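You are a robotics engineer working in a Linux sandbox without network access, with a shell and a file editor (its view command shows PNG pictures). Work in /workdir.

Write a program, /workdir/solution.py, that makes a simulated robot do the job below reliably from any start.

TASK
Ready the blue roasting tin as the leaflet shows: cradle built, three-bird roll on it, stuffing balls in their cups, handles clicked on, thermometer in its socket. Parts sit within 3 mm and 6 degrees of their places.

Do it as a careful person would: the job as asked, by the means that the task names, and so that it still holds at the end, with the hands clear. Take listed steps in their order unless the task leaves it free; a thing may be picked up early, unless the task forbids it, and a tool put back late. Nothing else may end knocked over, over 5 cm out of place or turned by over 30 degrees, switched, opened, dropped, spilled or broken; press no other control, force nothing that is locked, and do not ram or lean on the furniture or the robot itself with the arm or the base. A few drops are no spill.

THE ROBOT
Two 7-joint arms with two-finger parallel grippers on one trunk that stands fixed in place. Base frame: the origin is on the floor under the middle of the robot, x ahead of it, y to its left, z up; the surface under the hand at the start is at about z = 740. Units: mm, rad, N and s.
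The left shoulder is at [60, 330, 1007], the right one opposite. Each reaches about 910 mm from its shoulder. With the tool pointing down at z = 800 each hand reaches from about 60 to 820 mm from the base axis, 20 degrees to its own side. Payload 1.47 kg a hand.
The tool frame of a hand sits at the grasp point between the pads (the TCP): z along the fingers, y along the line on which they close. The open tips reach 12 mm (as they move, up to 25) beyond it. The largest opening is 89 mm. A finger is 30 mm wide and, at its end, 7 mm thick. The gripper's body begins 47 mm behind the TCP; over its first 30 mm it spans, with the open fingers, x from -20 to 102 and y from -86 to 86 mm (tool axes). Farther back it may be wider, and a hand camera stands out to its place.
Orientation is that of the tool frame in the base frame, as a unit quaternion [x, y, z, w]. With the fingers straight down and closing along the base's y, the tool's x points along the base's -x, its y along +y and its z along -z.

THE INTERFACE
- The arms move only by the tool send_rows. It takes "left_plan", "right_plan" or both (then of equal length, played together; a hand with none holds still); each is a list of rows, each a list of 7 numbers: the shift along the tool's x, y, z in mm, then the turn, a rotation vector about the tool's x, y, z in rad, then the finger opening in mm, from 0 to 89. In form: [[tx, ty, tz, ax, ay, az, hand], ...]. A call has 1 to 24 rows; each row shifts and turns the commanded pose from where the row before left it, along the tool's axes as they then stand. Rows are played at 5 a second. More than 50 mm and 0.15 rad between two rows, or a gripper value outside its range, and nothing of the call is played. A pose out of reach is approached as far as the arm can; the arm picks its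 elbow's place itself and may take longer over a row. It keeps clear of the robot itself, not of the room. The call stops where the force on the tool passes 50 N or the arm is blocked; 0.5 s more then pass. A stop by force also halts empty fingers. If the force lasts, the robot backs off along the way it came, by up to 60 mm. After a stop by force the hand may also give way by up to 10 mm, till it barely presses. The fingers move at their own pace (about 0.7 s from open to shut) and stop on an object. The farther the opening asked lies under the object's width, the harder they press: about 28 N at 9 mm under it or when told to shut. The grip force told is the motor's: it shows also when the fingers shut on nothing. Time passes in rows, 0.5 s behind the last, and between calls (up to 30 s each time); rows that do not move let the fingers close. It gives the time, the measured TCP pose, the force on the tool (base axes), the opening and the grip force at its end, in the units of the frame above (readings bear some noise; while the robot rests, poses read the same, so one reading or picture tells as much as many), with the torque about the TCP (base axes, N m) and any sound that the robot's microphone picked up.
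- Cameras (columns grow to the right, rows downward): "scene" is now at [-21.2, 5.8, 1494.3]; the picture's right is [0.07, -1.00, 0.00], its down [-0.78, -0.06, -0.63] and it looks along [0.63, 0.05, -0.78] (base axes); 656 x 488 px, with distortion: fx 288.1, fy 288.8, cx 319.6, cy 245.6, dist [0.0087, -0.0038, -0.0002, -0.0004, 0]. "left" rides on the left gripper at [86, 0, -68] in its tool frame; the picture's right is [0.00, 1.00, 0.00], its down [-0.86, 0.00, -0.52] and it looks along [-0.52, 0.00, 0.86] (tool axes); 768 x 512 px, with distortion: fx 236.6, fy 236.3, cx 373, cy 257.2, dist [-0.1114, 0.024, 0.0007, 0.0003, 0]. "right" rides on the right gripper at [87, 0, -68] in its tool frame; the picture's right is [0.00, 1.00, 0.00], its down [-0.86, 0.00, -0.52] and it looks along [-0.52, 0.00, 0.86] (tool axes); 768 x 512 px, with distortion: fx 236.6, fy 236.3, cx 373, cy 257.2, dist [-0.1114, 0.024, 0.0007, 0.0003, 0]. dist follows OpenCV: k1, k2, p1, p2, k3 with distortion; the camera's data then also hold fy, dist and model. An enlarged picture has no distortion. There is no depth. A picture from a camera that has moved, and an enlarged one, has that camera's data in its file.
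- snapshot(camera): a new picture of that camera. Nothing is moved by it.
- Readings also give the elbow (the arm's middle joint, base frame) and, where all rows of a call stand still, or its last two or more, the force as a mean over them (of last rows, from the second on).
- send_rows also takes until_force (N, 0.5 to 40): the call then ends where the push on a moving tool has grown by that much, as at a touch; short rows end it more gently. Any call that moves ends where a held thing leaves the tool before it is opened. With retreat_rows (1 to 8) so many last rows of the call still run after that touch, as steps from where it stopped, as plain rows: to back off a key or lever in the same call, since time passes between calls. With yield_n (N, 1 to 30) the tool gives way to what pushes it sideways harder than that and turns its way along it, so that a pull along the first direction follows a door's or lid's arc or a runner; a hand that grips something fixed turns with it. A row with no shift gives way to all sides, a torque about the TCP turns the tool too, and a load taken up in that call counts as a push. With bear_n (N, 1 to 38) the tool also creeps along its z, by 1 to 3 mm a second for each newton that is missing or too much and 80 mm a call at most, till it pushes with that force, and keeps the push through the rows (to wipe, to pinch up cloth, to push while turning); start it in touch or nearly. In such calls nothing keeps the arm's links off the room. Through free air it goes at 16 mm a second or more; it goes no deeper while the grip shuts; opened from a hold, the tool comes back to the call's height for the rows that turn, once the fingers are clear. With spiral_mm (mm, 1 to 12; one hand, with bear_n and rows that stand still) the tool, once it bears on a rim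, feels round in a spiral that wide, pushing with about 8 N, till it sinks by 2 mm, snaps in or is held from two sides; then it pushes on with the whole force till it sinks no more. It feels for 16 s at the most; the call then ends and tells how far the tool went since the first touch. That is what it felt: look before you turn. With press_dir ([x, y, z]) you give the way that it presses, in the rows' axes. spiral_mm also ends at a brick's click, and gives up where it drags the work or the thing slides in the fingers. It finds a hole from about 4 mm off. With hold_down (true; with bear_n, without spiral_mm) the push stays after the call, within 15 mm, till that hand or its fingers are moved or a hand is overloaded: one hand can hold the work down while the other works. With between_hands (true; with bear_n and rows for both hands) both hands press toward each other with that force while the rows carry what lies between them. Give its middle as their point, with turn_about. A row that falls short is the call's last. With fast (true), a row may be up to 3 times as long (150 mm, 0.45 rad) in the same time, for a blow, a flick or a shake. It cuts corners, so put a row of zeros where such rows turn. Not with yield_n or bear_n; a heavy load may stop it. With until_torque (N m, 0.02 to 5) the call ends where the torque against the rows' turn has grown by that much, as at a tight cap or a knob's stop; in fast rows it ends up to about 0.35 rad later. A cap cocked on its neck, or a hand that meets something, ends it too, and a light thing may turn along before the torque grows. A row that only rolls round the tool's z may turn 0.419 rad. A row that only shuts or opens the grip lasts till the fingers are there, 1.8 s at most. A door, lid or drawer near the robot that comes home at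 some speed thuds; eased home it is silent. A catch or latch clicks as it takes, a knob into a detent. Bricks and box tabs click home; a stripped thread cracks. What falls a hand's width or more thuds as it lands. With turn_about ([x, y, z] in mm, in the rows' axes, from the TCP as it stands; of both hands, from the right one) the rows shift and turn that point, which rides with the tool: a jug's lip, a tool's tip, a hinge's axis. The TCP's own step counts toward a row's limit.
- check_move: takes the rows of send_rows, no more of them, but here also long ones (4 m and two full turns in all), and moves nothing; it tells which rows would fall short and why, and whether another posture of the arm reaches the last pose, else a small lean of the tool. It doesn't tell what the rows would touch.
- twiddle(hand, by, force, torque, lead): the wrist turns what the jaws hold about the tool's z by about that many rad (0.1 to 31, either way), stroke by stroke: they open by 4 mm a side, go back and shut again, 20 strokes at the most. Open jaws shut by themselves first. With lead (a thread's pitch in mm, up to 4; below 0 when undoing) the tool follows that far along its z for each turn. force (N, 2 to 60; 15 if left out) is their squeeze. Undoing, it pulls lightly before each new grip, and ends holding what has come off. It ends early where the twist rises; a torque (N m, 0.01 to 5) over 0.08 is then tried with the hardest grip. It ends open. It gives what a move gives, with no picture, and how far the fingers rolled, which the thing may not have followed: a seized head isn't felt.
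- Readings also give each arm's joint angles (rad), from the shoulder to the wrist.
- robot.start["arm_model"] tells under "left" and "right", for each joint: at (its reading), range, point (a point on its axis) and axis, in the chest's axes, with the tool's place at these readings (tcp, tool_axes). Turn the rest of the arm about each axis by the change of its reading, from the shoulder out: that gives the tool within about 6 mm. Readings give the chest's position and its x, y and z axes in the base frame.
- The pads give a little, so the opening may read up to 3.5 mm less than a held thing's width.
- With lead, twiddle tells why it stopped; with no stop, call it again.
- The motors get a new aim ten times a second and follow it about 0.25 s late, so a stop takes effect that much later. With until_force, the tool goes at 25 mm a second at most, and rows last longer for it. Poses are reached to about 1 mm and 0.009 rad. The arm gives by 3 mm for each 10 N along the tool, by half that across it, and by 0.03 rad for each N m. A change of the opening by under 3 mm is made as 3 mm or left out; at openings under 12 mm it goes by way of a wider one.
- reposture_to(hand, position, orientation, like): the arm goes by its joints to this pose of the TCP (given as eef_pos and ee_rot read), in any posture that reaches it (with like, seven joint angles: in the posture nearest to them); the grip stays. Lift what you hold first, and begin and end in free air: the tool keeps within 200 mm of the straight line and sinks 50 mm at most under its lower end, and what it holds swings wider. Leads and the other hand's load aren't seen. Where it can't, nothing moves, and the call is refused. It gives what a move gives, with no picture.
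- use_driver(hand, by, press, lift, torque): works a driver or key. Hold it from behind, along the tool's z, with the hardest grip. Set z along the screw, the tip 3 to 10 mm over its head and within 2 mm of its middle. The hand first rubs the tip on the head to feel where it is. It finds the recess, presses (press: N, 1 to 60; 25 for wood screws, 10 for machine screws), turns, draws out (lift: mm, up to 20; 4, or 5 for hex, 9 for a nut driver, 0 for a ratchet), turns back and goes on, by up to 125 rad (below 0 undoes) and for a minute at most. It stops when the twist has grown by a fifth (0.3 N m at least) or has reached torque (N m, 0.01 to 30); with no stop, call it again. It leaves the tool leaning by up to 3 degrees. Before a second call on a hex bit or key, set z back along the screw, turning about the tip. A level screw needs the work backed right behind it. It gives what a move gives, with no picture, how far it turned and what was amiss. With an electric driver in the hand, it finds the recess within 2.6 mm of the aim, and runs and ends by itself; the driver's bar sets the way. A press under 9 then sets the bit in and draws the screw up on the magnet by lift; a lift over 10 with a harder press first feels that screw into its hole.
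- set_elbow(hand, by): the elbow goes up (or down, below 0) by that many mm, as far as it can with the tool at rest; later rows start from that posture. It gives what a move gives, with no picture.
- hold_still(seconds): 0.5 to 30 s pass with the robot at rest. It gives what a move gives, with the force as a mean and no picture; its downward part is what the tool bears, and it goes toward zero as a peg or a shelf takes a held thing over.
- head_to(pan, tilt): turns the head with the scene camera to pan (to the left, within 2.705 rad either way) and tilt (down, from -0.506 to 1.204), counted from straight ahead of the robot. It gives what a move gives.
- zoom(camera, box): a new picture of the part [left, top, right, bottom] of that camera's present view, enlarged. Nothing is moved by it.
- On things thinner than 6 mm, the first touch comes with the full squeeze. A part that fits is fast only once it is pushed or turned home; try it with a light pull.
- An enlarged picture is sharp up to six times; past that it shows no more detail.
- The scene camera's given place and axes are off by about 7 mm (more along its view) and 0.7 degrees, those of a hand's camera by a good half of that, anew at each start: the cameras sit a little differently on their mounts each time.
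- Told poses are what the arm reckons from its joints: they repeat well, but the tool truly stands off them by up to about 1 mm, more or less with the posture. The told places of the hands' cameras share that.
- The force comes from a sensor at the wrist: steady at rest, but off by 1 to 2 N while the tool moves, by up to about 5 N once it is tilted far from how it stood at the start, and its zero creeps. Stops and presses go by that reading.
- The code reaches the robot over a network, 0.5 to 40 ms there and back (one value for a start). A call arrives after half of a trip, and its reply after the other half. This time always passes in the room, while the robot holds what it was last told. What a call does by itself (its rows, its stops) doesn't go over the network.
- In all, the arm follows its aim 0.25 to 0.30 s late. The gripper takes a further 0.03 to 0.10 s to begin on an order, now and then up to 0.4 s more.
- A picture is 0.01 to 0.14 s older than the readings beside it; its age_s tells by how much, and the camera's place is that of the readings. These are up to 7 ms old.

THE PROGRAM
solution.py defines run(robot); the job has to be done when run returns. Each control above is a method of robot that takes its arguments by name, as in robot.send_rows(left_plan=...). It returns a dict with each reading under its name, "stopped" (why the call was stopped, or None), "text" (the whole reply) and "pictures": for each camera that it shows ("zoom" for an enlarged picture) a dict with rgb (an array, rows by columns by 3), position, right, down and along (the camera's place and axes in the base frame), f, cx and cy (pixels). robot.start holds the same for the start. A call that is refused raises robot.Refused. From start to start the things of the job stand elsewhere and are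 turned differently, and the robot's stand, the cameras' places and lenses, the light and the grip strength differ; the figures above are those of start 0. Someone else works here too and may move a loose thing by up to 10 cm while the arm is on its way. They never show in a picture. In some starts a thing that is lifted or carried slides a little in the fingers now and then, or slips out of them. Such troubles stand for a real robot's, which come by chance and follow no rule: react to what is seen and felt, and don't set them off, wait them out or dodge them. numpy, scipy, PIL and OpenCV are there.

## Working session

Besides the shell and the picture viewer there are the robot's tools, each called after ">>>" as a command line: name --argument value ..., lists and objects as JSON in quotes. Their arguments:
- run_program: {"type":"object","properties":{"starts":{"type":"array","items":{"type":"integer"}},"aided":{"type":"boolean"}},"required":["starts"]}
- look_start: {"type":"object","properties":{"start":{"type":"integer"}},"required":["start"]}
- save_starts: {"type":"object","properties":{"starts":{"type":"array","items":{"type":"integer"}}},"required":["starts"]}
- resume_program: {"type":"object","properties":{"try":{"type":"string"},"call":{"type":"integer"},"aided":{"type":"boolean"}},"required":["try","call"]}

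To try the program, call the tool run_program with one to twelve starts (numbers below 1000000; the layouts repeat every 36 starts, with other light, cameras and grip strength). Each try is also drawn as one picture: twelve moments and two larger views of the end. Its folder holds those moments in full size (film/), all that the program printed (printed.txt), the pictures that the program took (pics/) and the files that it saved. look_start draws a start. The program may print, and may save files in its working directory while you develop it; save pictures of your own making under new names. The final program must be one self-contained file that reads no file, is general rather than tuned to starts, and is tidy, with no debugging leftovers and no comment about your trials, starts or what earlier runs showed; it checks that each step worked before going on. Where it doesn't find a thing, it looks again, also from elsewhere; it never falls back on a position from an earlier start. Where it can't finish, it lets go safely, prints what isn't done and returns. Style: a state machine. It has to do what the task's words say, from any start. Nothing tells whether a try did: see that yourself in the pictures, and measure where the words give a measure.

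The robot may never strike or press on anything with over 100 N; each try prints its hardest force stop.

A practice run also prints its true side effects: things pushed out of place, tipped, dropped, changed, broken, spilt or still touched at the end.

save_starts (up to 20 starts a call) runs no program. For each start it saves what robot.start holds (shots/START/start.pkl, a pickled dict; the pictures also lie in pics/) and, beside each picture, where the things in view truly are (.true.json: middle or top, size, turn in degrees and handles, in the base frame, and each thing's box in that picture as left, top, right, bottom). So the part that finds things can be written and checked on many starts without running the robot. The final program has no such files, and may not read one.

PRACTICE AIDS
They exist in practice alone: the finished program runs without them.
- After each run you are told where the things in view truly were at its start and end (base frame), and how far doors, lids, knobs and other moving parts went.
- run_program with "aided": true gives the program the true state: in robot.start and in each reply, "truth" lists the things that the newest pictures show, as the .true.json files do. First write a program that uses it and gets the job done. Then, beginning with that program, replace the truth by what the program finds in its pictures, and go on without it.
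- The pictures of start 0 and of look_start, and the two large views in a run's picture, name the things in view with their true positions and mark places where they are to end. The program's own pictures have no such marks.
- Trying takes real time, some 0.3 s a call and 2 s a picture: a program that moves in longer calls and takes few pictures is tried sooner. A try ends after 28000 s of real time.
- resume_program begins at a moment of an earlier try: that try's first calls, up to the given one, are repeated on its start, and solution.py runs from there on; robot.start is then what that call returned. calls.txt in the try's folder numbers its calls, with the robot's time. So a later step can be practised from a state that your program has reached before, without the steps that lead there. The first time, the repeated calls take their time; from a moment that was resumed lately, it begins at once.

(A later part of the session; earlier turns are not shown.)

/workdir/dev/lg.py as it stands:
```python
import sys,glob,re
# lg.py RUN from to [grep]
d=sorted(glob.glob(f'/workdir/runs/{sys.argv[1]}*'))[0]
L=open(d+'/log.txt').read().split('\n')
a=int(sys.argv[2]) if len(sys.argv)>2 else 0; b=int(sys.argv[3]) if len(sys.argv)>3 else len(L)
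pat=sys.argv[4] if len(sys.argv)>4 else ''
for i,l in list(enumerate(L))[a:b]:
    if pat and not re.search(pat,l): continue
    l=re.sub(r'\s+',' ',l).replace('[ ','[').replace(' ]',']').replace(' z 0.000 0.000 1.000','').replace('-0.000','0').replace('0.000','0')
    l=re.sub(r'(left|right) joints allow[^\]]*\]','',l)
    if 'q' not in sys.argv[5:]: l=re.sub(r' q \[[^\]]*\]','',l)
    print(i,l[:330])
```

```bash
cd /workdir && wc -l src/*.py && python3 dev/lg.py 023_start1 585 1200 '^move|found|SETBACK|checkpoint|fit rod' | cut -c1-220 | head -150
```

```text
    82 src/10_geom.py
    46 src/15_dev.py
   128 src/20_shape.py
   118 src/25_parts.py
   136 src/27_kinds.py
   195 src/30_picture.py
   182 src/35_find.py
   146 src/40_arm.py
   161 src/50_hand.py
   175 src/60_world.py
   243 src/70_plan.py
   515 src/80_job.py
  2127 total
612  found rod (735.8 458.3 759.5 yaw 83.7)
614 checkpoint 25 call 211
615 move left rod (735.8 458.3 780.2 yaw 83.7 z 0 0 -1.000) -> (425.5 147.4 806.7 yaw -11.4 z 0 0 -1.000) True
624  fit rod (736.8 456.7 759.5 yaw 83.5 z 0.001 0.010 1.000) moved [-1.51 -1.23 0.04 -0. 0.55 -0.16] proof 0.62
629  fit rod (737.0 456.8 759.5 yaw 83.7 z 0.001 0.010 1.000) moved [0.15 -0.12 0. -0. -0. 0.18] proof 0.63
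636  fit rod (737.3 456.9 759.6 yaw 83.7 z -0.001 0.006 1.000) moved [1.63 0.61 0.25 -0. -0.19 0.18] proof 0.52
642  fit rod (737.7 456.8 810.0 yaw 83.7 z 0 0.020 1.000) moved [0.26 -0. 0.14 0. 0.77 -0.] proof 0.52
644  fit rod (738.1 460.7 812.4 yaw 83.7 z 0.016 0.158 0.987) moved [4.11 0. 2.56 0. 8.77 -0.] proof 0.5
648 checkpoint 26 call 223
654  fit rod (401.6 18.5 795.1 yaw 0.1 z 0.041 0.002 0.999) moved [0.7 -0. -0.93 0. 2.7 -0.] proof 0.51
656  fit rod (406.2 18.5 791.6 yaw 0.1 z 0.157 0.002 0.988) moved [5.26 -0. -4.46 0. 9.37 -0.] proof 0.47
660 checkpoint 27 call 226
675 checkpoint 28 call 232
683 checkpoint 29 call 235
684 move left rod (399.9 20.0 766.7 yaw -0.1 z -0.006 -0.001 -1.000) -> (425.5 147.4 806.7 yaw -11.4 z 0 0 -1.000) True
692  fit rod (400.7 19.2 746.2 yaw 0.1 z 0.006 0.001 1.000) moved [0.93 -0.8 0.19 0. 0.01 0.18] proof 0.59
697  fit rod (400.9 19.1 746.2 yaw 0.2 z 0.006 0.001 1.000) moved [0.2 -0.07 -0. 0. 0. 0.11] proof 0.71
704  fit rod (401.1 17.1 744.9 yaw 0.6 z 0.015 0.002 1.000) moved [0.85 0.62 -1.08 -0. 0.64 0.46] proof 0.62
710  fit rod (401.9 17.6 793.1 yaw 0.6 z 0.050 0.002 0.999) moved [1.11 -0. -1.58 0. 1.98 -0.] proof 0.59
712  fit rod (402.3 17.6 790.1 yaw 0.6 z 0.039 0.002 0.999) moved [1.54 -0. -4.58 -0. 1.33 0.] proof 0.58
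716 checkpoint 30 call 246
722  fit rod (424.5 145.3 837.5 yaw -11.0 z -0.039 0.008 0.999) moved [-1.05 0. 2.31 -0. -2.91 0.] proof 0.59
724  fit rod (424.3 145.3 838.3 yaw -11.0 z -0.039 0.008 0.999) moved [-1.27 0. 3.12 -0. -2.88 0.] proof 0.56
728 checkpoint 31 call 249
743 checkpoint 32 call 255
756  fit rod (425.3 146.2 788.6 yaw -11.5 z 0.007 -0.001 1.000) moved [0.11 -1.23 2.6 0. 0.43 -0.07] proof 0.74
759 checkpoint 33 call 261
760 SETBACK no rod can be brought to its place
762 checkpoint 34 call 261
791 checkpoint 35 call 270
792 SETBACK no rod can be brought to its place
794 checkpoint 36 call 270
818 checkpoint 37 call 276
819 SETBACK no rod can be brought to its place
821 checkpoint 38 call 276
846  found rod (577.7 431.8 759.5 yaw 79.5)
848 checkpoint 39 call 282
849 move left rod (576.0 432.2 780.1 yaw 79.5 z 0.086 -0.016 -0.996) -> (442.0 229.4 806.7 yaw -11.4 z 0 0 -1.000) True
858  fit rod (581.3 441.0 759.6 yaw 72.2) moved [9.63 -1.82 0.06 0. 0.03 -7.28] proof 0.1
859 SETBACK the rod isn't where it was
861 checkpoint 40 call 287
890  found rod (556.5 376.3 759.5 yaw 9.9)
892 checkpoint 41 call 296
893 SETBACK no rod can be brought to its place
895 checkpoint 42 call 296
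919 checkpoint 43 call 302
920 SETBACK no rod can be brought to its place
922 checkpoint 44 call 302
947  found rod (556.8 382.9 759.5 yaw 5.9)
949 checkpoint 45 call 308
950 SETBACK no rod can be brought to its place
952 checkpoint 46 call 308
976 checkpoint 47 call 314
977 SETBACK no rod can be brought to its place
979 checkpoint 48 call 314
1003 checkpoint 49 call 320
1004 SETBACK no rod can be brought to its place
1006 checkpoint 50 call 320
1008 checkpoint 51 call 320
```

```bash
cd /workdir && cat src/80_job.py
```

```text
# ---------------------------------------------------------------- the job

PATIENCE, TOLERANCE = 8, 2.4
PROBES = [(0.0, 0.0)] + [radius * turn(Z, angle)[:2, 0] for radius, step in ((1.6, 60), (3.1, 36))
                         for angle in range(0, 360, step)]


class State(Enum):
    START = auto()
    CALIBRATE = auto()
    SURVEY = auto()
    SEARCH = auto()
    CHOOSE = auto()
    AIM = auto()
    DRAG = auto()
    GRASP = auto()
    LIFT = auto()
    CARRY = auto()
    SEAT = auto()
    RELEASE = auto()
    CHECK = auto()
    INSPECT = auto()
    RECOVER = auto()
    FINISH = auto()
    DONE = auto()


def round_about(thing, margin):
    """Points that frame a thing in a picture."""
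    skin = thing.kind.shape.skin
    return carry(thing.pose, list(itertools.product(*zip(skin.min(0) - margin, skin.max(0) + margin))))


def squared_up(T):
    """The pose (tool frame) of a part, once the pads have centred it and pressed its sides flat against them."""
    normal = T[:3, np.abs(T[1, :3]).argmax()]
    out = twist([0, 0, 0, *np.degrees(np.cross(normal * np.sign(normal[1]), Y))]) @ T
    out[:3, 3] = T[:3, 3]
    return out


class Job:
    """The state machine. Each state is a method that returns the next state; a Setback leads to RECOVER.

    setbacks are counted since the last part went in. seen is the held part's pose as the hand's camera last had it."""

    def __init__(self, robot):
        self.robot = robot
        self.hands = [Hand(robot, "left"), Hand(robot, "right")]
        self.scene = Camera(robot, "scene")
        self.world = World(tuple(self.hands))
        self.move = self.seen = self.trouble = self.last_known = None
        self.calibrated, self.inspections, self.setbacks = False, [], 0

    def run(self, state=State.START):
        while state is not State.DONE:
            log("==", state.name); checkpoint(self, state)  #dev
            try:
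                state = getattr(self, state.name.lower())()
            except Exception as setback:
                if not isinstance(setback, Setback): import traceback; traceback.print_exc()  #dev
                log("SETBACK", setback); print("setback in", state.name, setback)  #dev
                self.trouble, state = setback, State.FINISH if state is State.RECOVER else State.RECOVER

    # ------------------------------------------------------------ moving and looking

    @property
    def hand(self):
        return self.hands[0]

    def use(self, hand):
        """Makes this the working hand, with the other one out of the way."""
        if hand is not self.hand:
            self.park()
            self.hands.reverse()

    def swing(self, goal):
        if not self.hand.swing_to(goal):
            raise Setback("the arm was stopped on its way")

    def park(self):
        if not self.hand.parked:
            self.travel(self.hand.gate)
            self.swing(self.hand.rest)
            self.hand.parked = True

    def travel(self, goal):
        """Takes the working hand to goal on a clear path, and brings an elbow that has drifted back up."""
        hand, held, clutter = self.hand, self.world.held, self.world.clutter()
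        if hand.parked:
            hand.parked = False
            self.swing(hand.gate)
        legs = plan_path(hand, goal, clutter, carry(held.pose, held.kind.shape.skin[::2]) if held else None)
        if legs is None:
            raise Setback("there is no clear way for the arm")
        if not hand.follow(legs, 160 if held else 220):
            raise Setback("the arm was stopped on its way")
        drift = np.linalg.norm(hand.elbow - posture(hand.side, goal)[1])
        if drift > np.clip(clutter.round_arm(hand.side, goal) - 20, 25, 70):
            hand.swing_to(goal)

    def overview(self):
        self.park()
        pose, pictures = camera_pose(self.scene.lens), []
        for xs, ys in itertools.product(((150, 530), (530, 930)), ((-520, -140), (-140, 240), (240, 640))):
            pictures.append(self.scene.picture(pose, list(itertools.product(xs, ys, (TABLE, TABLE + 40)))))
        return Overview(from_above(pictures, (120, -560), (1000, 700)))

    def beside(self, hover, step):
        """A free pose about step (tool axes) from hover, on either side; hover itself if there is none."""
        hand, clutter = self.hand, self.world.clutter()
        poses = (raised(hover, up) @ shift(*np.multiply(step, share)) for up in (0, 20) for share in (1, -1, 0.6, -0.6))
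        return next((T for T in poses if strain(hand.side, T) < 9 and clutter.round(hand.side, T, hand.opening) > 12),
                    hover)

    def look(self, points, *poses):
        pictures = []
        for T in poses:
            if T is not self.hand.aim:
                self.travel(T)
            pictures.append(self.hand.picture(points))
        return pictures

    def sight_tin(self, pictures):
        """Blends these pictures into what is known of the tin's pose. If it has moved, they alone count."""
        world = self.world
        T = world.fit(pictures, world.tin, [6, 6, 1, 0.2, 0.2, 2])
        if T is None or support(pictures, TIN.shape, T) < 0.45:
            raise Setback("the tin isn't where it was")
        change = untwist(inverse(world.tin.pose) @ T)
        world.sightings = 1 if np.linalg.norm(change[:2]) > 4 or abs(change[5]) > 1.2 else world.sightings + 1
        world.move_tin(world.tin.pose @ twist(change * max(1 / world.sightings, 0.3)))

    # ------------------------------------------------------------ states: getting to know the table

    def start(self):
        for hand in self.hands:
            hand.parked = hand.parked or hand.swing_to(hand.rest)
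        view = self.overview()
        self.world.find_room(view)
        self.world.find_tin(view)
        return State.CALIBRATE

    def calibrate(self):
        """Corrects the mounts of all cameras by their views of the tin."""
        world, tin = self.world, self.world.tin
        for hand in world.hands:
            self.use(hand)
            pictures, poses = [], []
            for distance, twist_by, lean in ((280, 0, 0), (240, 75, 0), (240, -75, 0), (230, 0, 30)):
                T = viewpoint(hand, world.clutter(), tin.pose[:3, 3], distance, twist_by, lean)
                if T is None:
                    continue
                pictures += self.look(round_about(tin, 20), T)
                slide = 16 if poses else 32
                poses.append(world.fit(pictures[-1:], tin, [slide, slide, 16, 0.7, 0.7, 3]))
                if poses[-1] is None:
                    raise Setback("the tin isn't where it was")
            mount, T = calibrate(pictures, poses, tin.pose, [20, 20, 2, 0.3, 0.3, 3])
            log("mount", hand.name, untwist(mount), pv(T), [support([p], TIN.shape, T) for p in pictures])  #dev
            if min(support([picture], TIN.shape, T) for picture in pictures) < 0.45:
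                raise Setback("the views of the tin don't agree")
            hand.camera.mount = mount
            world.move_tin(T)
        self.park()
        picture = self.scene.picture(camera_pose(self.scene.lens), round_about(tin, 40))
        T = world.fit([picture], tin, [30, 30, 0, 0, 0, 3])
        if T is None:
            raise Setback("the tin isn't where it was")
        self.scene.mount, _ = calibrate([picture], [T], tin.pose, [0.3, 0.3, 0.3, 0.05, 0.05, 0.1])
        log("mount scene", untwist(self.scene.mount))  #dev
        self.calibrated, world.sightings = True, 1
        return State.SURVEY

    def survey(self):
        world, view = self.world, self.overview()
        world.find_room(view)
        world.find_tin(view)
        world.forget_absent(view)
        world.lumps = world.find_parts(view)
        return State.CARRY if world.held else State.CHOOSE

    def search(self):
        """Looks for a part with the hands' cameras: where it was last known, in and behind the tin, and all round."""
        world, kind, (x, y) = self.world, self.world.due().kind, self.world.tin.pose[:2, 3]
        spots = [(x, y), (x + 140, y + 90), (x + 140, y - 90), (x, y + 290), (x, y - 290), (x - 240, y + 150),
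                 (x - 240, y - 150)]
        for spot in ([] if self.last_known is None else [self.last_known[:2]]) + spots:
            point = np.array([*spot, TABLE])
            for hand in sorted(self.hands, key=lambda hand: np.linalg.norm(point - shoulder(hand.side))):
                T = viewpoint(hand, world.clutter(), point, 290)
                if T is not None:
                    self.use(hand)
                    pictures = self.look(point + list(itertools.product((-190, 190), (-190, 190), [0])), T)
                    world.find_strays(Overview(from_above(pictures, point - 300, point + 300)), kind)
                    break
            if any(thing.kind is kind for thing in world.loose):
                return State.CHOOSE
        raise Setback(f"no {kind.name} is in sight")

    def choose(self):
        world, place = self.world, self.world.due()
        stage = place and place.kind
        if stage in (HANDLE, None) and stage not in self.inspections:
            self.inspections.append(stage)
            return State.INSPECT
        if not place:
            return State.FINISH
        things = [thing for thing in world.loose if thing.kind is place.kind]
        if not things:
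            return State.SEARCH
        astray = [thing for thing in things if world.in_tin(thing.pose[:3, 3])]
        self.move = plan_step(world, self.hands, astray or things, place)
        if not self.move:
            raise Setback(f"no {place.kind.name} can be brought to its place")
        log("move", self.move.hand.name, place.kind.name, pv(self.move.pick), "->", pv(self.move.put), self.move.place is not None)  #dev
        return State.AIM

    # ------------------------------------------------------------ states: taking a part

    def lose_sight_of(self, thing):
        self.world.loose.remove(thing)
        self.world.doubts.append(thing)
        raise Setback(f"the {thing.kind.name} isn't where it was")

    def aim(self):
        world, thing, hover = self.world, self.move.thing, backed(self.move.pick)
        self.use(self.move.hand)
        self.hand.opening, self.last_known = self.move.opening, thing.pose[:3, 3]
        pictures = self.look(round_about(thing, 22), self.beside(hover, thing.kind.sidestep), hover)
        T = world.fit(pictures, thing, level_span(thing.pose, 10, 6, 3, 1))
        if T is None:
            self.lose_sight_of(thing)
        thing.pose = T
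        self.move = plan_step(world, [self.hand], [thing], world.due())
        if not self.move:
            return State.CHOOSE
        return State.GRASP if self.move.grip else State.DRAG

    def approach(self):
        """Brings the open fingers to the move's pick pose, with a last look at the part on the way."""
        hand, move, thing = self.hand, self.move, self.move.thing
        hand.opening = move.opening
        if max(apart(hand.aim, backed(move.pick))) > 8:
            self.travel(backed(move.pick))
        hand.go(backed(move.pick, 32))
        T = self.world.fit([hand.picture(round_about(thing, 15))], thing, level_span(thing.pose, 8, 5))
        if T is None or apart(T, thing.pose)[0] > 4:
            hand.go(backed(move.pick))
            self.lose_sight_of(thing)
        if hand.feel(move.pick, 15, 4):
            hand.go(backed(move.pick))
            hand.failures.append(move.pick)
            raise Setback("the fingers met something on their way down")

    def drag(self):
        hand, move = self.hand, self.move
        self.approach()
        hand.feel(move.put, 25, 8)
        move.thing.pose = hand.pose @ inverse(move.pick) @ move.thing.pose
        hand.go(backed(hand.aim))
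        return State.CHOOSE

    def grasp(self):
        world, hand, move, kind = self.world, self.hand, self.move, self.move.thing.kind
        self.approach()
        hand.open_to(move.grip.width - kind.bite)
        if kind is BALL and hand.squeeze < 1.5:
            hand.open_to(hand.opening - 3)
        if not self.gripping():
            hand.open_to(move.opening)
            hand.go(backed(move.pick))
            hand.failures.append(move.pick)
            raise Setback(f"the fingers missed the {kind.name}")
        world.loose.remove(move.thing)
        world.held = held = Thing(kind, inverse(hand.pose) @ move.pick @ inverse(move.grip.pose))
        log("held", untwist(held.pose @ move.grip.pose))  #dev
        held.pose[1, 3] = inverse(move.grip.pose)[1, 3]
        if kind in (FRAME, HANDLE):
            held.pose = squared_up(held.pose)
        if kind is not BALL:
            self.seen = self.fit_held(self.picture_held(), held.pose, (2.5, 1.5, 2.5), (0.7, 1.5, 0.7))
        return State.LIFT

    def gripping(self):
        hand = self.hand
        return max(hand.opening + 0.7, 3) < hand.gap < self.move.grip.width + 3 and hand.squeeze > 1.5

    def picture_held(self):
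        held = self.world.held
        return self.hand.picture(round_about(Thing(held.kind, self.hand.pose @ held.pose), 10))

    def fit_held(self, picture, pose, slides, turns):
        """The held part's pose in the tool frame as the picture has it, within slides and turns (tool axes) of pose."""
        kind, axes = self.world.held.kind, np.abs(pose[:3, :3].T).round(1)
        T = self.world.fit([picture], Thing(kind.squashed or kind, picture.tool @ pose), np.r_[axes @ slides, axes @ turns])
        if T is not None: log("  in hand", untwist(inverse(picture.tool) @ T @ self.move.grip.pose))  #dev
        return pose if T is None else inverse(picture.tool) @ T

    def has_slid(self):
        """Whether the held part has moved in the fingers since it was last seen; if so, its pose is corrected."""
        held = self.world.held
        if not self.gripping():
            raise Setback(f"the {held.kind.name} has slipped out of the fingers")
        if held.kind is BALL:
            return False
        picture, shape = self.picture_held(), (held.kind.squashed or held.kind).shape
        poses = [self.seen, self.fit_held(picture, self.seen, (5, 0, 5), (0, 5, 0)),
                 self.fit_held(picture, self.seen, (15, 0, 15), (0, 25, 0))]
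        proofs = [support([picture], shape, picture.tool @ pose) for pose in poses]
        log("  slid?", np.round(proofs, 2))  #dev
        now = poses[np.argmax(proofs - np.array([0, 0.08, 0.13]))]
        if now is self.seen:
            return False
        log("SLID", untwist(now @ inverse(self.seen))); print("slid", held.kind.name, untwist(now @ inverse(self.seen)).round(1))  #dev
        held.pose, self.seen = now @ inverse(self.seen) @ held.pose, now
        return True

    def lift(self):
        hand = self.hand
        if not hand.go(raised(hand.aim, 50), 60):
            raise Setback(f"the {self.world.held.kind.name} didn't come up")
        self.has_slid()
        return State.CARRY

    # ------------------------------------------------------------ states: putting it in its place

    def goal_aside(self):
        """Where to lay the held part down on the table, or None."""
        world, move, held = self.world, self.move, self.world.held
        planned = move.put @ inverse(move.grip.pose)
        for spots in ([planned] * move.shifts, rest_spots(world, Thing(held.kind, planned))):
            goals = [T @ twin for T in spots for twin in held.kind.twins]
            goal = plan_put(world, self.hand, move.grip.width, goals) if goals else None
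            if goal is not None:
                return goal
        return None

    def carry(self):
        world, hand, move, held = self.world, self.hand, self.move, self.world.held
        seat = None if move.grip.rough else plan_put(world, hand, move.grip.width, seats(world, world.due()))
        afresh = held.kind is not FRAME and self.setbacks % 3 == 2
        aside = self.goal_aside() if seat is None or afresh else None
        goal, move.place = (seat, world.due()) if aside is None else (aside, None)
        if goal is None:
            raise Setback(f"there is nowhere to put the {held.kind.name}")
        self.travel(raised(goal @ inverse(held.pose), 50))
        if move.place:
            on_tin = inverse(world.tin.pose) @ goal
            self.sight_tin([hand.picture(round_about(world.tin, 10))])
            goal = world.tin.pose @ on_tin
            if held.kind is HANDLE:
                goal = self.over_pegs(goal)
        if self.has_slid():
            return State.CARRY
        move.put = goal @ inverse(held.pose)
        return State.SEAT

    def over_pegs(self, goal):
        """A handle's goal, set over the pegs of its frame as they stand: a frame can lean in its slot."""
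        world, hover = self.world, self.hand.aim
        frame = min((part for part in world.placed if part.kind is FRAME), key=lambda part: apart(part.pose, goal)[0])
        pictures = self.look(round_about(frame, 8), self.beside(hover, (0, 45, 0)), self.beside(hover, (0, -45, 0)))
        self.travel(hover)
        T = world.fit(pictures, frame, [2, 2, 2, 0.3, 3, 0.6])
        if T is None:
            raise Setback("a frame isn't in its slot")
        return flat(*carry(T, (0, 0, 87)) - 4.3 * Z, yaw_of(goal) + wrap(yaw_of(T) - yaw_of(frame.pose)))

    def seat(self):
        hand, move, kind = self.hand, self.move, self.world.held.kind
        entry = move.place.entry if move.place else 3
        if move.place and kind is FRAME:
            self.tip_in()
        elif move.place and kind in (HANDLE, THERMOMETER):
            self.enter(raised(move.put, entry + 3), 9)
        else:
            hand.settle(raised(move.put, entry + 4))
        hand.feel(raised(hand.aim, move.put[2, 3] - hand.aim[2, 3] - 2.5), *{BALL: (3, 2), ROLL: (3, 3)}.get(kind, (5, 5)))
        height = hand.pose[2, 3] - move.put[2, 3]
        log("seat height", height, "error", hand.pose[:2, 3] - move.put[:2, 3])  #dev
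        if not self.gripping():
            raise Setback(f"the {kind.name} has slipped out of the fingers")
        if move.place and height > (4 if kind is FRAME else 7):
            raise Setback(f"the {kind.name} doesn't go down into its place")
        if move.place and kind is HANDLE and not (hand.snapped or hand.press(32) or self.is_fast()):
            raise Setback("the handle doesn't click on")
        if move.place and kind is THERMOMETER:
            deeper = (raised(move.put, -depth) for depth in (18, 12, 6))
            hand.feel(next((T for T in deeper if self.world.clutter().round_hand(T, hand.gap + 6) > 1.5), hand.aim), 8, 4)
        return State.RELEASE

    def enter(self, above, depth):
        """Lowers the held part from above by depth; where it is stopped, tries again a little to the side."""
        hand = self.hand
        for probe in PROBES:
            hand.settle(shift(*probe) @ above)
            if not hand.feel(raised(hand.aim, -depth), 3, 5):
                log("entered at", probe)  #dev
                return
            hand.go(raised(hand.aim, above[2, 3] - hand.aim[2, 3]), 30)
            if not self.gripping():
                break
        raise Setback(f"the {self.world.held.kind.name} doesn't find its way in")

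    def tip_in(self):
        """Enters a frame in its slot: one corner first, along to the slot's end, and then the other corner."""
        hand, held = self.hand, self.world.held
        frame = self.move.put @ held.pose
        end = -np.sign(frame[:3, 1] @ (frame[:3, 3] - shoulder(hand.side)))

        def tool(inset, height, tilt):
            corner = shift(0, end * 57.8)
            return frame @ corner @ shift(0, -end * inset, height) @ turn(X, -end * tilt) @ inverse(held.pose @ corner)

        self.enter(tool(2.5, 23, 3.5), 8.5)
        correction = shift(*(hand.aim[:3, 3] - tool(2.5, 14.5, 3.5)[:3, 3]))
        hand.feel(correction @ tool(-1.5, 14.5, 3.5), 3, 2.5)
        correction = shift(*(hand.aim[:3, 3] - tool(0, 14.5, 3.5)[:3, 3]))
        hand.feel(correction @ tool(0, 14.5, 0), 6, 6)
        log("tipped in", correction[:3, 3], hand.pose[2, 3] - self.move.put[2, 3])  #dev

    def is_fast(self):
        """Tries the held part with a light pull."""
        hand, aim = self.hand, self.hand.aim
        fast = hand.feel(raised(aim, 6), 3, 2.5)
        hand.feel(aim, 5, 10)
        return fast

    def release(self):
        world, hand, move = self.world, self.hand, self.move
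        move.thing.pose, world.held = hand.pose @ world.held.pose, None
        hand.open_to(move.grip.width + move.thing.kind.slack)
        hand.go(backed(hand.aim, 25), 40)
        hand.go(backed(hand.aim, 45))
        self.last_known = move.thing.pose[:3, 3]
        if not move.place:
            world.loose.append(move.thing)
            self.setbacks += self.setbacks % 3 == 2
            return State.CHOOSE
        move.place.part = move.thing
        world.move_tin(world.tin.pose)
        return State.CHECK

    def verify(self, pictures, place, tolerance):
        """Measures a part against its place. One that is off counts as loose again, and one that isn't seen as lost."""
        world, thing = self.world, place.part
        T = world.fit(pictures, thing, [6, 6, 6, 3, 3, 3] if thing.kind is not BALL else [6, 6, 1, 0, 0, 0])
        log("placed", thing.kind.name, None if T is None else untwist(inverse(thing.pose) @ T))  #dev
        if T is not None:
            miss = np.linalg.norm((T - thing.pose)[:3, 3] * [1, 1, 0.6])
            if miss < tolerance or thing.kind is HANDLE:
                return True
            thing.pose = T
            world.loose.append(thing)
        place.part = None
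        return False

    def check(self):
        hover, place = self.hand.aim, self.move.place
        pictures = self.look(round_about(self.world.tin, 10), hover, self.beside(hover, place.kind.sidestep))
        self.sight_tin(pictures)
        if not self.verify(pictures, place, TOLERANCE + 0.3 * self.setbacks):
            raise Setback(f"the {place.kind.name} doesn't sit right")
        self.setbacks = 0
        return State.CHOOSE

    def inspect(self):
        """Another look at the food, which only lies in its places and could have been shifted by later steps."""
        world, hand = self.world, self.hand
        poses = (viewpoint(hand, world.clutter(), carry(world.tin.pose, (x, 0, 20)), 250) for x in (-50, 50))
        pictures = self.look(round_about(world.tin, 10), *(T for T in poses if T is not None))
        if pictures:
            self.sight_tin(pictures)
            for place in world.places:
                if place.kind in (ROLL, BALL) and world.share_shown(pictures, place.part) > 0.7:
                    self.verify(pictures, place, 3.5)
        return State.CHOOSE

    # ------------------------------------------------------------ states: trouble, and the end

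    def recover(self):
        world, hand = self.world, self.hand
        self.setbacks += 1
        if world.held and not self.gripping():
            world.held, self.last_known = None, hand.pose[:3, 3]
        if not hand.parked and hand.aim[2, 3] < TABLE + 150:
            hand.feel(within_reach(hand.side, raised(hand.aim, 40)), 25, 15)
        if self.setbacks > PATIENCE:
            return State.FINISH
        return State.SURVEY if self.calibrated else State.START

    def finish(self):
        world, hand = self.world, self.hand
        if world.held:
            with suppress(Exception):
                goal = self.goal_aside()
                self.travel(tool_pose((*free_spots(world)[0], 900), 0) if goal is None
                            else raised(goal @ inverse(world.held.pose), 30))
            with suppress(Exception):
                if not hand.parked:
                    hand.feel(raised(hand.aim, TABLE - carry(hand.aim, world.held.skin)[:, 2].min()), 15, 4)
                    hand.open_to(self.move.opening)
                    hand.go(backed(hand.aim))
                    world.held = None
        with suppress(Exception):
            self.park()
        undone = Counter(place.kind.name for place in world.places if not place.part)
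        if undone:
            print(f"Stopped because {self.trouble}. Not in place:", ", ".join(f"{n} x {name}" for name, n in undone.items()))
        return State.DONE


def run(robot):
    Job(robot).run()
```

```bash
cd /workdir && cat src/60_world.py src/70_plan.py
```

```text
# ---------------------------------------------------------------- what is known about the table

class Setback(Exception):
    """A step didn't work out."""


class World:
    """Poses are in the base frame, but that of the held part is in the tool frame.

    doubts are finds that a close look did not bear out. sightings counts close looks at the tin where it now stands."""

    def __init__(self, hands=()):
        self.hands, self.steps = hands, leaflet_steps()
        self.room = self.tin = self.tray = self.stand = self.held = None
        self.leaflets, self.racks, self.loose, self.doubts = [], {}, [], []
        self.lumps, self.cached, self.sightings = np.zeros((0, 3)), (None, None), 0

    @property
    def places(self):
        return [place for step in self.steps for place in step]

    @property
    def placed(self):
        return [place.part for place in self.places if place.part]

    def due(self):
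        """The next place to fill: of the empty ones in the first unfinished step, the hardest to reach."""
        def distance(place):
            return min(np.linalg.norm((self.tin.pose @ place.pose)[:3, 3] - shoulder(side)) for side in (1, -1))

        empty = ([place for place in step if not place.part] for step in self.steps)
        return max(next(filter(None, empty), []), key=distance, default=None)

    def missing(self, kind):
        return kind.count - sum(thing.kind is kind for thing in (*self.placed, *self.loose, self.held) if thing)

    def mistakes(self):
        return [thing for thing in self.doubts if sum(overlap(thing, other) for other in self.doubts) > 1]

    def things(self, without=None):
        things = self.room, *self.leaflets, *self.racks.values(), self.tin, self.tray, self.stand, *self.placed, *self.loose
        return [thing for thing in things if thing and thing is not without]

    def clutter(self, without=None):
        things = self.things(without)
        state = (len(self.lumps), *(thing.pose.tobytes() for thing in things))
        if state != self.cached[0]:
            self.cached = state, Clutter(np.concatenate([self.lumps] + [thing.skin for thing in things]))
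        return self.cached[1]

    def bounds(self):
        """The corners of the part of the table on which the kit may lie."""
        return self.room.pose[:2, 3] + [10, -980], self.room.pose[:2, 3] + [770, -10]

    def in_tin(self, point):
        return (np.abs(carry(inverse(self.tin.pose), point)[:2]) < (148, 108)).all()

    def floor(self, point):
        on_tray = self.tray and (np.abs(carry(inverse(self.tray.pose), point)[:2]) < 116).all()
        return TABLE + TIN_FLOOR * bool(on_tray or self.in_tin(point))

    def move_tin(self, T):
        self.tin.pose = flat(*T[:2, 3], TABLE, yaw_of(T))
        for place in self.places:
            if place.part:
                place.part.pose = self.tin.pose @ place.pose

    def shade(self, pictures, thing):
        """Tells the pictures what may stand between them and the thing."""
        near = [other for other in self.things(thing) if np.linalg.norm(other.pose[:3, 3] - thing.pose[:3, 3]) < 290]
        for picture in pictures:
            picture.screens = [*picture.fingers, *(solid for other in near for solid in other.solids)]
            if self.held and picture.fingers and thing.kind not in (self.held.kind, self.held.kind.squashed):
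                picture.screens += list(self.held.kind.shape.solids_at(picture.tool @ self.held.pose))

    def fit(self, pictures, thing, span):
        """The thing's pose by close pictures, or None if they don't bear it out."""
        span = np.array(span, float)
        self.shade(pictures, thing)
        if thing.kind.spin_axis is not None:
            span[3 + thing.kind.spin_axis] = 0
        if thing.kind is BALL:
            T, proof = locate_ball(pictures, thing.pose, span)
        else:
            T, proof = locate(pictures, thing.kind.shape, thing.pose, span)
        log("  fit", thing.kind.name, pv(T), "moved", untwist(inverse(thing.pose) @ T), "proof", proof)  #dev
        _FITS.append((thing.kind.name, [p.number for p in pictures], [p.pose for p in pictures], T, proof))  #dev
        return T if proof > thing.kind.proof else None

    def find_room(self, view):
        T, proof = locate([view.picture], ROOM.shape, flat(230, 570, TABLE, 0), [150, 170, 0, 0, 0, 0], 1.5)
        board, board_proof = locate([view.picture], LEAFLET.shape, T @ shift(608, -430), [100, 100, 0, 0, 0, 3], 1.5)
        log("room", pv(T), proof, "leaflet", pv(board), board_proof)  #dev
        if proof < 0.2 or board_proof < 0.4:
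            raise Setback("the table's edges or the leaflet are not in sight")
        self.room = Thing(ROOM, T)
        self.leaflets = [Thing(LEAFLET, board), Thing(LEAFLET, board @ shift(-12, -715))]

    def find_tin(self, view):
        if self.tin and self.in_view(view, self.tin, 1.5):
            return
        found = view.hunt(TIN, *self.bounds(), wipe=False)
        if not found:
            raise Setback("the tin is not in sight")
        ends, self.sightings = [found[0].pose @ flip for flip in HALF_TURNS], 0
        if self.placed:
            self.move_tin(min(ends, key=lambda T: apart(T, self.tin.pose)[1]))
        else:
            self.tin = Thing(TIN, max(ends, key=lambda T: support([view.picture], TIN.shape, T)))
        log("tin", pv(self.tin.pose))  #dev

    def share_shown(self, pictures, thing):
        """How much of the thing's outline is in these pictures and not hidden by something else."""
        def count(framed):
            return sum(len(picture.outline(thing.kind.shape, thing.pose, framed=framed)[0]) for picture in pictures)

        self.shade(pictures, thing)
        shown = count(True)
        for picture in pictures:
            picture.screens = []
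        return shown / max(count(False), 1)

    def in_view(self, view, thing, share):
        """Whether the view shows the thing about where it is thought to be, with that share of the usual proof."""
        self.shade([view.whole], thing)
        proof = locate([view.whole], thing.kind.shape, thing.pose, level_span(thing.pose, 5, 0), 1.0)[1]
        log("  in view", thing.kind.name, pv(thing.pose), proof)  #dev
        return bool(proof > share * thing.kind.proof)

    def forget_absent(self, view):
        self.loose = [thing for thing in self.loose
                      if self.share_shown([view.whole], thing) < 0.5 or self.in_view(view, thing, 0.7)]

    def hunt(self, view, kind, count=1):
        things = view.hunt(kind, *self.bounds(), count, self.loose + self.mistakes()) if count > 0 else []
        for thing in things:
            height = thing.pose[2, 3] + self.floor(thing.pose[:3, 3]) - TABLE
            thing.pose[:3, 3] = view.picture.at_height(view.picture.project(thing.pose[:3, 3]), height)
            log("  found", kind.name, pv(thing.pose))  #dev
        return things

    def find_parts(self, view):
        """Adds the loose parts that the view shows to those that are known."""
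        for thing in (*self.leaflets, self.tin, *self.placed, *self.loose):
            view.cover(thing)
        self.tray = self.tray or next(iter(view.hunt(TRAY, *self.bounds(), wipe=False)), None)
        self.stand = self.stand or next(iter(self.hunt(view, STAND)), None)
        if self.stand:
            view.cover(self.stand)
            upright = Thing(THERMOMETER, raised(self.stand.pose, 68))
            if self.missing(THERMOMETER) and not any(overlap(upright, other) for other in self.mistakes()):
                self.loose += [upright] * self.in_view(view, upright, 1.5)
        for kind in (ROLL, BALL, HANDLE):
            self.loose += self.hunt(view, kind, self.missing(kind))
        for kind, rack in RACKS.items():
            for row in self.hunt(view, rack.row, self.missing(kind) // kind.count):
                self.racks[kind] = Thing(rack.kind, row.pose)
                self.loose += [Thing(kind, row.pose @ slot) for slot in rack.slots]
        for kind in RACKS:
            self.loose += self.hunt(view, kind, self.missing(kind))
        for thing in filter(None, (self.tray, *self.racks.values())):
            view.cover(thing)
        lumps = view.lumps()
        view.wipe(morph(view.masks["tinted"] | view.masks["brown"], cv2.MORPH_DILATE, 9))
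        self.loose += self.hunt(view, THERMOMETER, self.missing(THERMOMETER))
        return lumps[lumps[:, 0] > self.bounds()[0][0]]

    def find_strays(self, view, kind):
        """Like find_parts, for one kind and a close view; it also looks into the tin."""
        for thing in (*self.leaflets, self.stand, *self.placed, *self.loose):
            if thing:
                view.cover(thing)
        self.loose += self.hunt(view, kind, self.missing(kind))


# ---------------------------------------------------------------- choosing grips and paths

HOVER, LEAST_ROOM, HOOK_OPENING = 70.0, 0.6, 60.0


@dataclass(eq=False)
class Move:
    """One hand takes a thing with the tool at pick, and lets go of it with the tool at put.

    place is None where the thing is only shifted, and grip too where it is dragged by the open fingers."""

    hand: Hand
    thing: Thing
    grip: Grip
    pick: np.ndarray
    put: np.ndarray
    place: Place = None
    shifts: bool = True

    @property
    def opening(self):
        return self.grip.width + self.thing.kind.margin if self.grip else HOOK_OPENING


def backed(T, by=HOVER):
    return T @ shift(0, 0, -by)


class Options:
    """Tool poses for one end of a move, by grip, site and twin. The room round one is checked once it is a favourite."""

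    def __init__(self, hand, holds, sites, clutter_at, spread):
        self.side, self.holds, self.clutter_at, self.spread = hand.side, holds, clutter_at, spread
        self.poses = poses = sites @ np.array([grip.pose for grip in holds])[:, None, None]
        lean = np.degrees(np.arccos(np.clip(-poses[..., 2, 2], -1, 1)))
        self.costs = np.where(lean < 62, 0.03 * lean, np.inf)
        for variants in (poses, backed(poses), raised(poses, 50)):
            able = np.isfinite(self.costs)
            self.costs[able] += strain(hand.side, variants[able]) / 3
        for T in hand.failures:
            self.costs += 6 * (np.abs(poses - T).max(-2) @ [25, 25, 25, 1] < 9)
        self.checked = np.zeros(self.costs.shape, bool)

    def best(self):
        return self.costs.reshape(len(self.costs), -1).min(1)

    def favourite(self, k):
        return (k, *np.unravel_index(self.costs[k].argmin(), self.costs.shape[1:]))

    def settled(self, k):
        """Whether the favourite with grip k has been checked before; checks it otherwise."""
        index = self.favourite(k)
        if self.checked[index]:
            return True
        T, clutter, shut, room = self.poses[index], self.clutter_at(index[1]), self.holds[k].width, 12.0
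        wide = shut + self.spread
        for pose, gap in ((T, wide), (T, shut), (backed(T, 20), wide), (backed(T), wide), (raised(T, 20), shut),
                          (raised(T, 50), shut)):
            room = clutter.round_hand(pose, gap, room) if room > LEAST_ROOM else room
        for pose in (T, backed(T), raised(T, 50)):
            room = min(room, clutter.round_arm(self.side, pose) / 2) if room > LEAST_ROOM else room
        self.costs[index] += 4 / room - 4 / 12 if room > LEAST_ROOM else np.inf
        self.checked[index] = True
        return False


def plan_move(world, hands, things, goals, rough=False):
    """The easiest way to take one of the things to one of the goal poses, or None. The first hand is preferred."""
    kind = things[0].kind
    holds = [grip for grip in kind.grips if rough or not grip.rough]
    starts = np.array([thing.pose for thing in things])[:, None] @ np.array(kind.twins)
    round_thing = functools.cache(lambda k: world.clutter(things[k]))
    round_goal = world.clutter(things[0] if len(things) == 1 else None)
    choices = [(hand, Options(hand, holds, starts, round_thing, kind.margin),
                Options(hand, holds, np.array(goals)[None], lambda _: round_goal, kind.slack)) for hand in hands]
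    extras = np.add.outer(0.7 * np.arange(len(hands)), [grip.cost for grip in holds])
    while True:
        totals = np.array([picks.best() + puts.best() for _, picks, puts in choices]) + extras
        choice, k = np.unravel_index(totals.argmin(), totals.shape)
        if np.isinf(totals[choice, k]):
            return None
        hand, picks, puts = choices[choice]
        if puts.settled(k) and picks.settled(k):
            pick, put = picks.favourite(k), puts.favourite(k)
            return Move(hand, things[pick[1]], holds[k], picks.poses[pick], puts.poses[put])


def plan_put(world, hand, width, goals):
    """The best of the goal poses for the thing that the hand holds, or None."""
    held, clutter = world.held, world.clutter()
    puts = Options(hand, [Grip(inverse(held.pose), width, 0.0, False)], np.array(goals)[None], lambda _: clutter,
                   held.kind.slack)
    while np.isfinite(puts.best()[0]):
        if puts.settled(0):
            return goals[puts.favourite(0)[2]]
    return None


def seats(world, place):
    """All the poses in which a part may be let go of at its place."""
    twins = place.kind.twins
    if place.kind is BALL:
        twins = spins(Z, (0, 8, -8), HALF_TURNS)
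        twins = [turn(Z, 90) @ T for T in twins]
    if place.kind is THERMOMETER:
        twins = [raised(T, 18) for T in twins]
    return world.tin.pose @ place.pose @ np.array(twins)


def free_spots(world, without=None):
    """Spots on the free table in front of the robot, the handiest first."""
    xs, ys = np.arange(max(world.bounds()[0][0] + 60, 300), 640, 20), np.arange(-300, 400, 20)
    spots = np.array([spot for spot in itertools.product(xs, ys) if world.floor((*spot, 0)) == TABLE])
    spots = spots[cKDTree(world.clutter(without).points[:, :2]).query(spots)[0] > 45]
    return spots[np.argsort(np.linalg.norm((spots - [400, 0]) * [1, 1.3], axis=1))]


def rest_spots(world, thing, count=14):
    """Poses in which the thing could be laid down on the free table."""
    kind, low = thing.kind, world.bounds()[0]
    taken = cKDTree(world.clutter(thing).points[:, :2])
    rest, chosen, poses = list(kind.rests.values())[-1][-1], [], []
    for spot in free_spots(world, thing):
        if len(chosen) < count and all(np.linalg.norm(spot - other) > 50 for other in chosen):
            turned = [flat(*spot, TABLE, yaw) @ rest for yaw in np.arange(0, kind.period or 1, 30)]
            turned = [T for T in turned if taken.query(carry(T, kind.shape.skin[::5])[:, :2])[0].min() > 25
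                      and carry(T, kind.shape.skin)[:, 0].min() > low[0] + 25]
            chosen, poses = chosen + [spot] * bool(turned), poses + turned
    return poses


def plan_relay(world, hands, things, goals):
    """A move to a spot from which a second move reaches one of the goals."""
    kind = things[0].kind
    stops = [Thing(kind, T) for T in rest_spots(world, things[0])]
    for _ in range(4):
        onward = plan_move(world, world.hands, stops, goals) if stops else None
        if not onward:
            return None
        move = plan_move(world, hands, things, onward.thing.pose @ np.array(kind.twins), rough=True)
        if move:
            return move
        stops.remove(onward.thing)
    return None


def plan_drag(world, hands, thing, goals):
    """A move that hooks the open fingers behind a handle and draws it out to where it can be gripped."""
    clutter = world.clutter(thing)
    for distance, lean, twin, flip, hand in itertools.product((90, 75, 60, 45, 30), (15, 25, 35, 42, 49), HALF_TURNS,
                                                              HALF_TURNS, hands):
        toward = thing.pose @ twin @ turn(Z, 90)
        pick = (toward @ shift(-12 - 9.5 * np.tan(np.radians(lean)), 0, -2) @ turn(X, 180) @ turn(Y, -lean)
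                @ shift(-15, 0, -fingertips(HOOK_OPENING)) @ flip)
        slides = [shift(*toward[:3, 0] * by) for by in np.linspace(0, distance, 5)]
        poses = [slide @ T for slide in slides[::2] for T in (pick, backed(pick))]
        if (np.isfinite(strain(hand.side, np.array(poses))).all()
                and all(clutter.gap_to(carry(slide, thing.skin)) > 5 for slide in slides[1:])
                and all(clutter.round(hand.side, T, HOOK_OPENING) > 2 for T in poses)):
            before, thing.pose = thing.pose, slides[-1] @ thing.pose
            onward = plan_move(world, world.hands, [thing], goals) or plan_relay(world, world.hands, [thing], goals)
            thing.pose = before
            if onward:
                return Move(hand, thing, None, pick, slides[-1] @ pick)
    return None


def plan_step(world, hands, things, place):
    """A move straight to the place, or else one that makes such a move possible."""
    goals = seats(world, place)
    move = plan_move(world, hands, things, goals)
    if move:
        move.place, move.shifts = place, False
    move = move or plan_relay(world, hands, things, goals)
    for thing in things if place.kind is HANDLE else ():
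        move = move or plan_drag(world, hands, thing, goals)
    return move


def within_reach(side, T):
    """T, drawn in toward the shoulder as far as the arm needs."""
    inward = unit((shoulder(side) - T[:3, 3]) * [1, 1, 0])
    poses = np.array([shift(*(inward * by)) @ T for by in range(0, 200, 10)])
    return poses[(posture(side, poses)[0][:, 3] > 0.66).argmax()]


def detours(side, A, B):
    """Ways from A to B as lists of stops: straight, then over ever higher arches, then round by chance."""
    def lifted(T, height):
        return within_reach(side, raised(T, height - T[2, 3])) if height > T[2, 3] else T

    for height in (0, 850, 875, 900, 930, 970):
        yield [A, lifted(A, height), lifted(B, height), B]
    random = np.random.default_rng(0)
    for k in range(400):
        stops = []
        for near, far in ((A, B), (B, A)):
            T = (near if random.random() < 0.7 else far).copy()
            T[:3, 3] = near[:3, 3] + (far - near)[:3, 3] * random.uniform(0, 0.5)
            scatter = (30 + k / 3) * random.normal([-0.4, -0.4 * side, 0.8], 0.7)
            stops.append(within_reach(side, shift(*scatter) @ T))
        yield [A, *stops, B]


def plan_path(hand, goal, clutter, load=None):
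    """Straight legs from the hand's pose to goal that keep clear, or None. load: points on what the hand holds."""
    def room(T):
        space = clutter.round(hand.side, T, max(hand.opening, hand.gap), 16)
        if load is not None:
            points = carry(T, load)
            space = min(space, clutter.gap_to(points), points[:, 2].min() - TABLE)
        return space

    def passable(path):
        if np.abs(np.diff(posture(hand.side, path)[0], axis=0)).max() > 0.6:
            return False
        if np.isinf(strain(hand.side, path[2:], 0.15)).any():
            return False
        needs = np.min([0.7 * space - 1 + 0.08 * np.linalg.norm(path[:, :3, 3] - T[:3, 3], axis=1)
                        for T, space in ends], 0)
        return all(room(path[k]) >= min(needs[k], 14) for k in np.random.default_rng(0).permutation(len(path)))

    ends = [(T, room(T)) for T in (hand.aim, goal)]
    for stops in detours(hand.side, hand.aim, goal):
        legs = [sweep(hand.side, A, B) for A, B in zip(stops, stops[1:]) if A is not B]
        if passable(np.concatenate(legs)):
            return legs
    return None


def viewpoint(hand, clutter, point, distance, twist_by=0.0, lean=0.0):
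    """A pose from which the hand's camera sees the point, the camera's side turned by twist_by from outward."""
    outward = unit((point - shoulder(hand.side))[:2])
    yaw = np.degrees(np.arctan2(outward[1], outward[0])) + twist_by
    for farther, more_lean, slant in itertools.product((0, 40, 90), (0, 15, 30), (31, 15, 0)):
        T = tool_pose((0, 0, 0), yaw, outward * min(lean + more_lean, 40))
        ray = carry(T @ turn(Y, -slant), Z)
        T = shift(*(point - (distance + farther) * ray - carry(T, hand.camera_on_tool[:3, 3]))) @ T
        if strain(hand.side, T) < 3 and clutter.round(hand.side, T, hand.opening) > 18:
            return T
    return None
```

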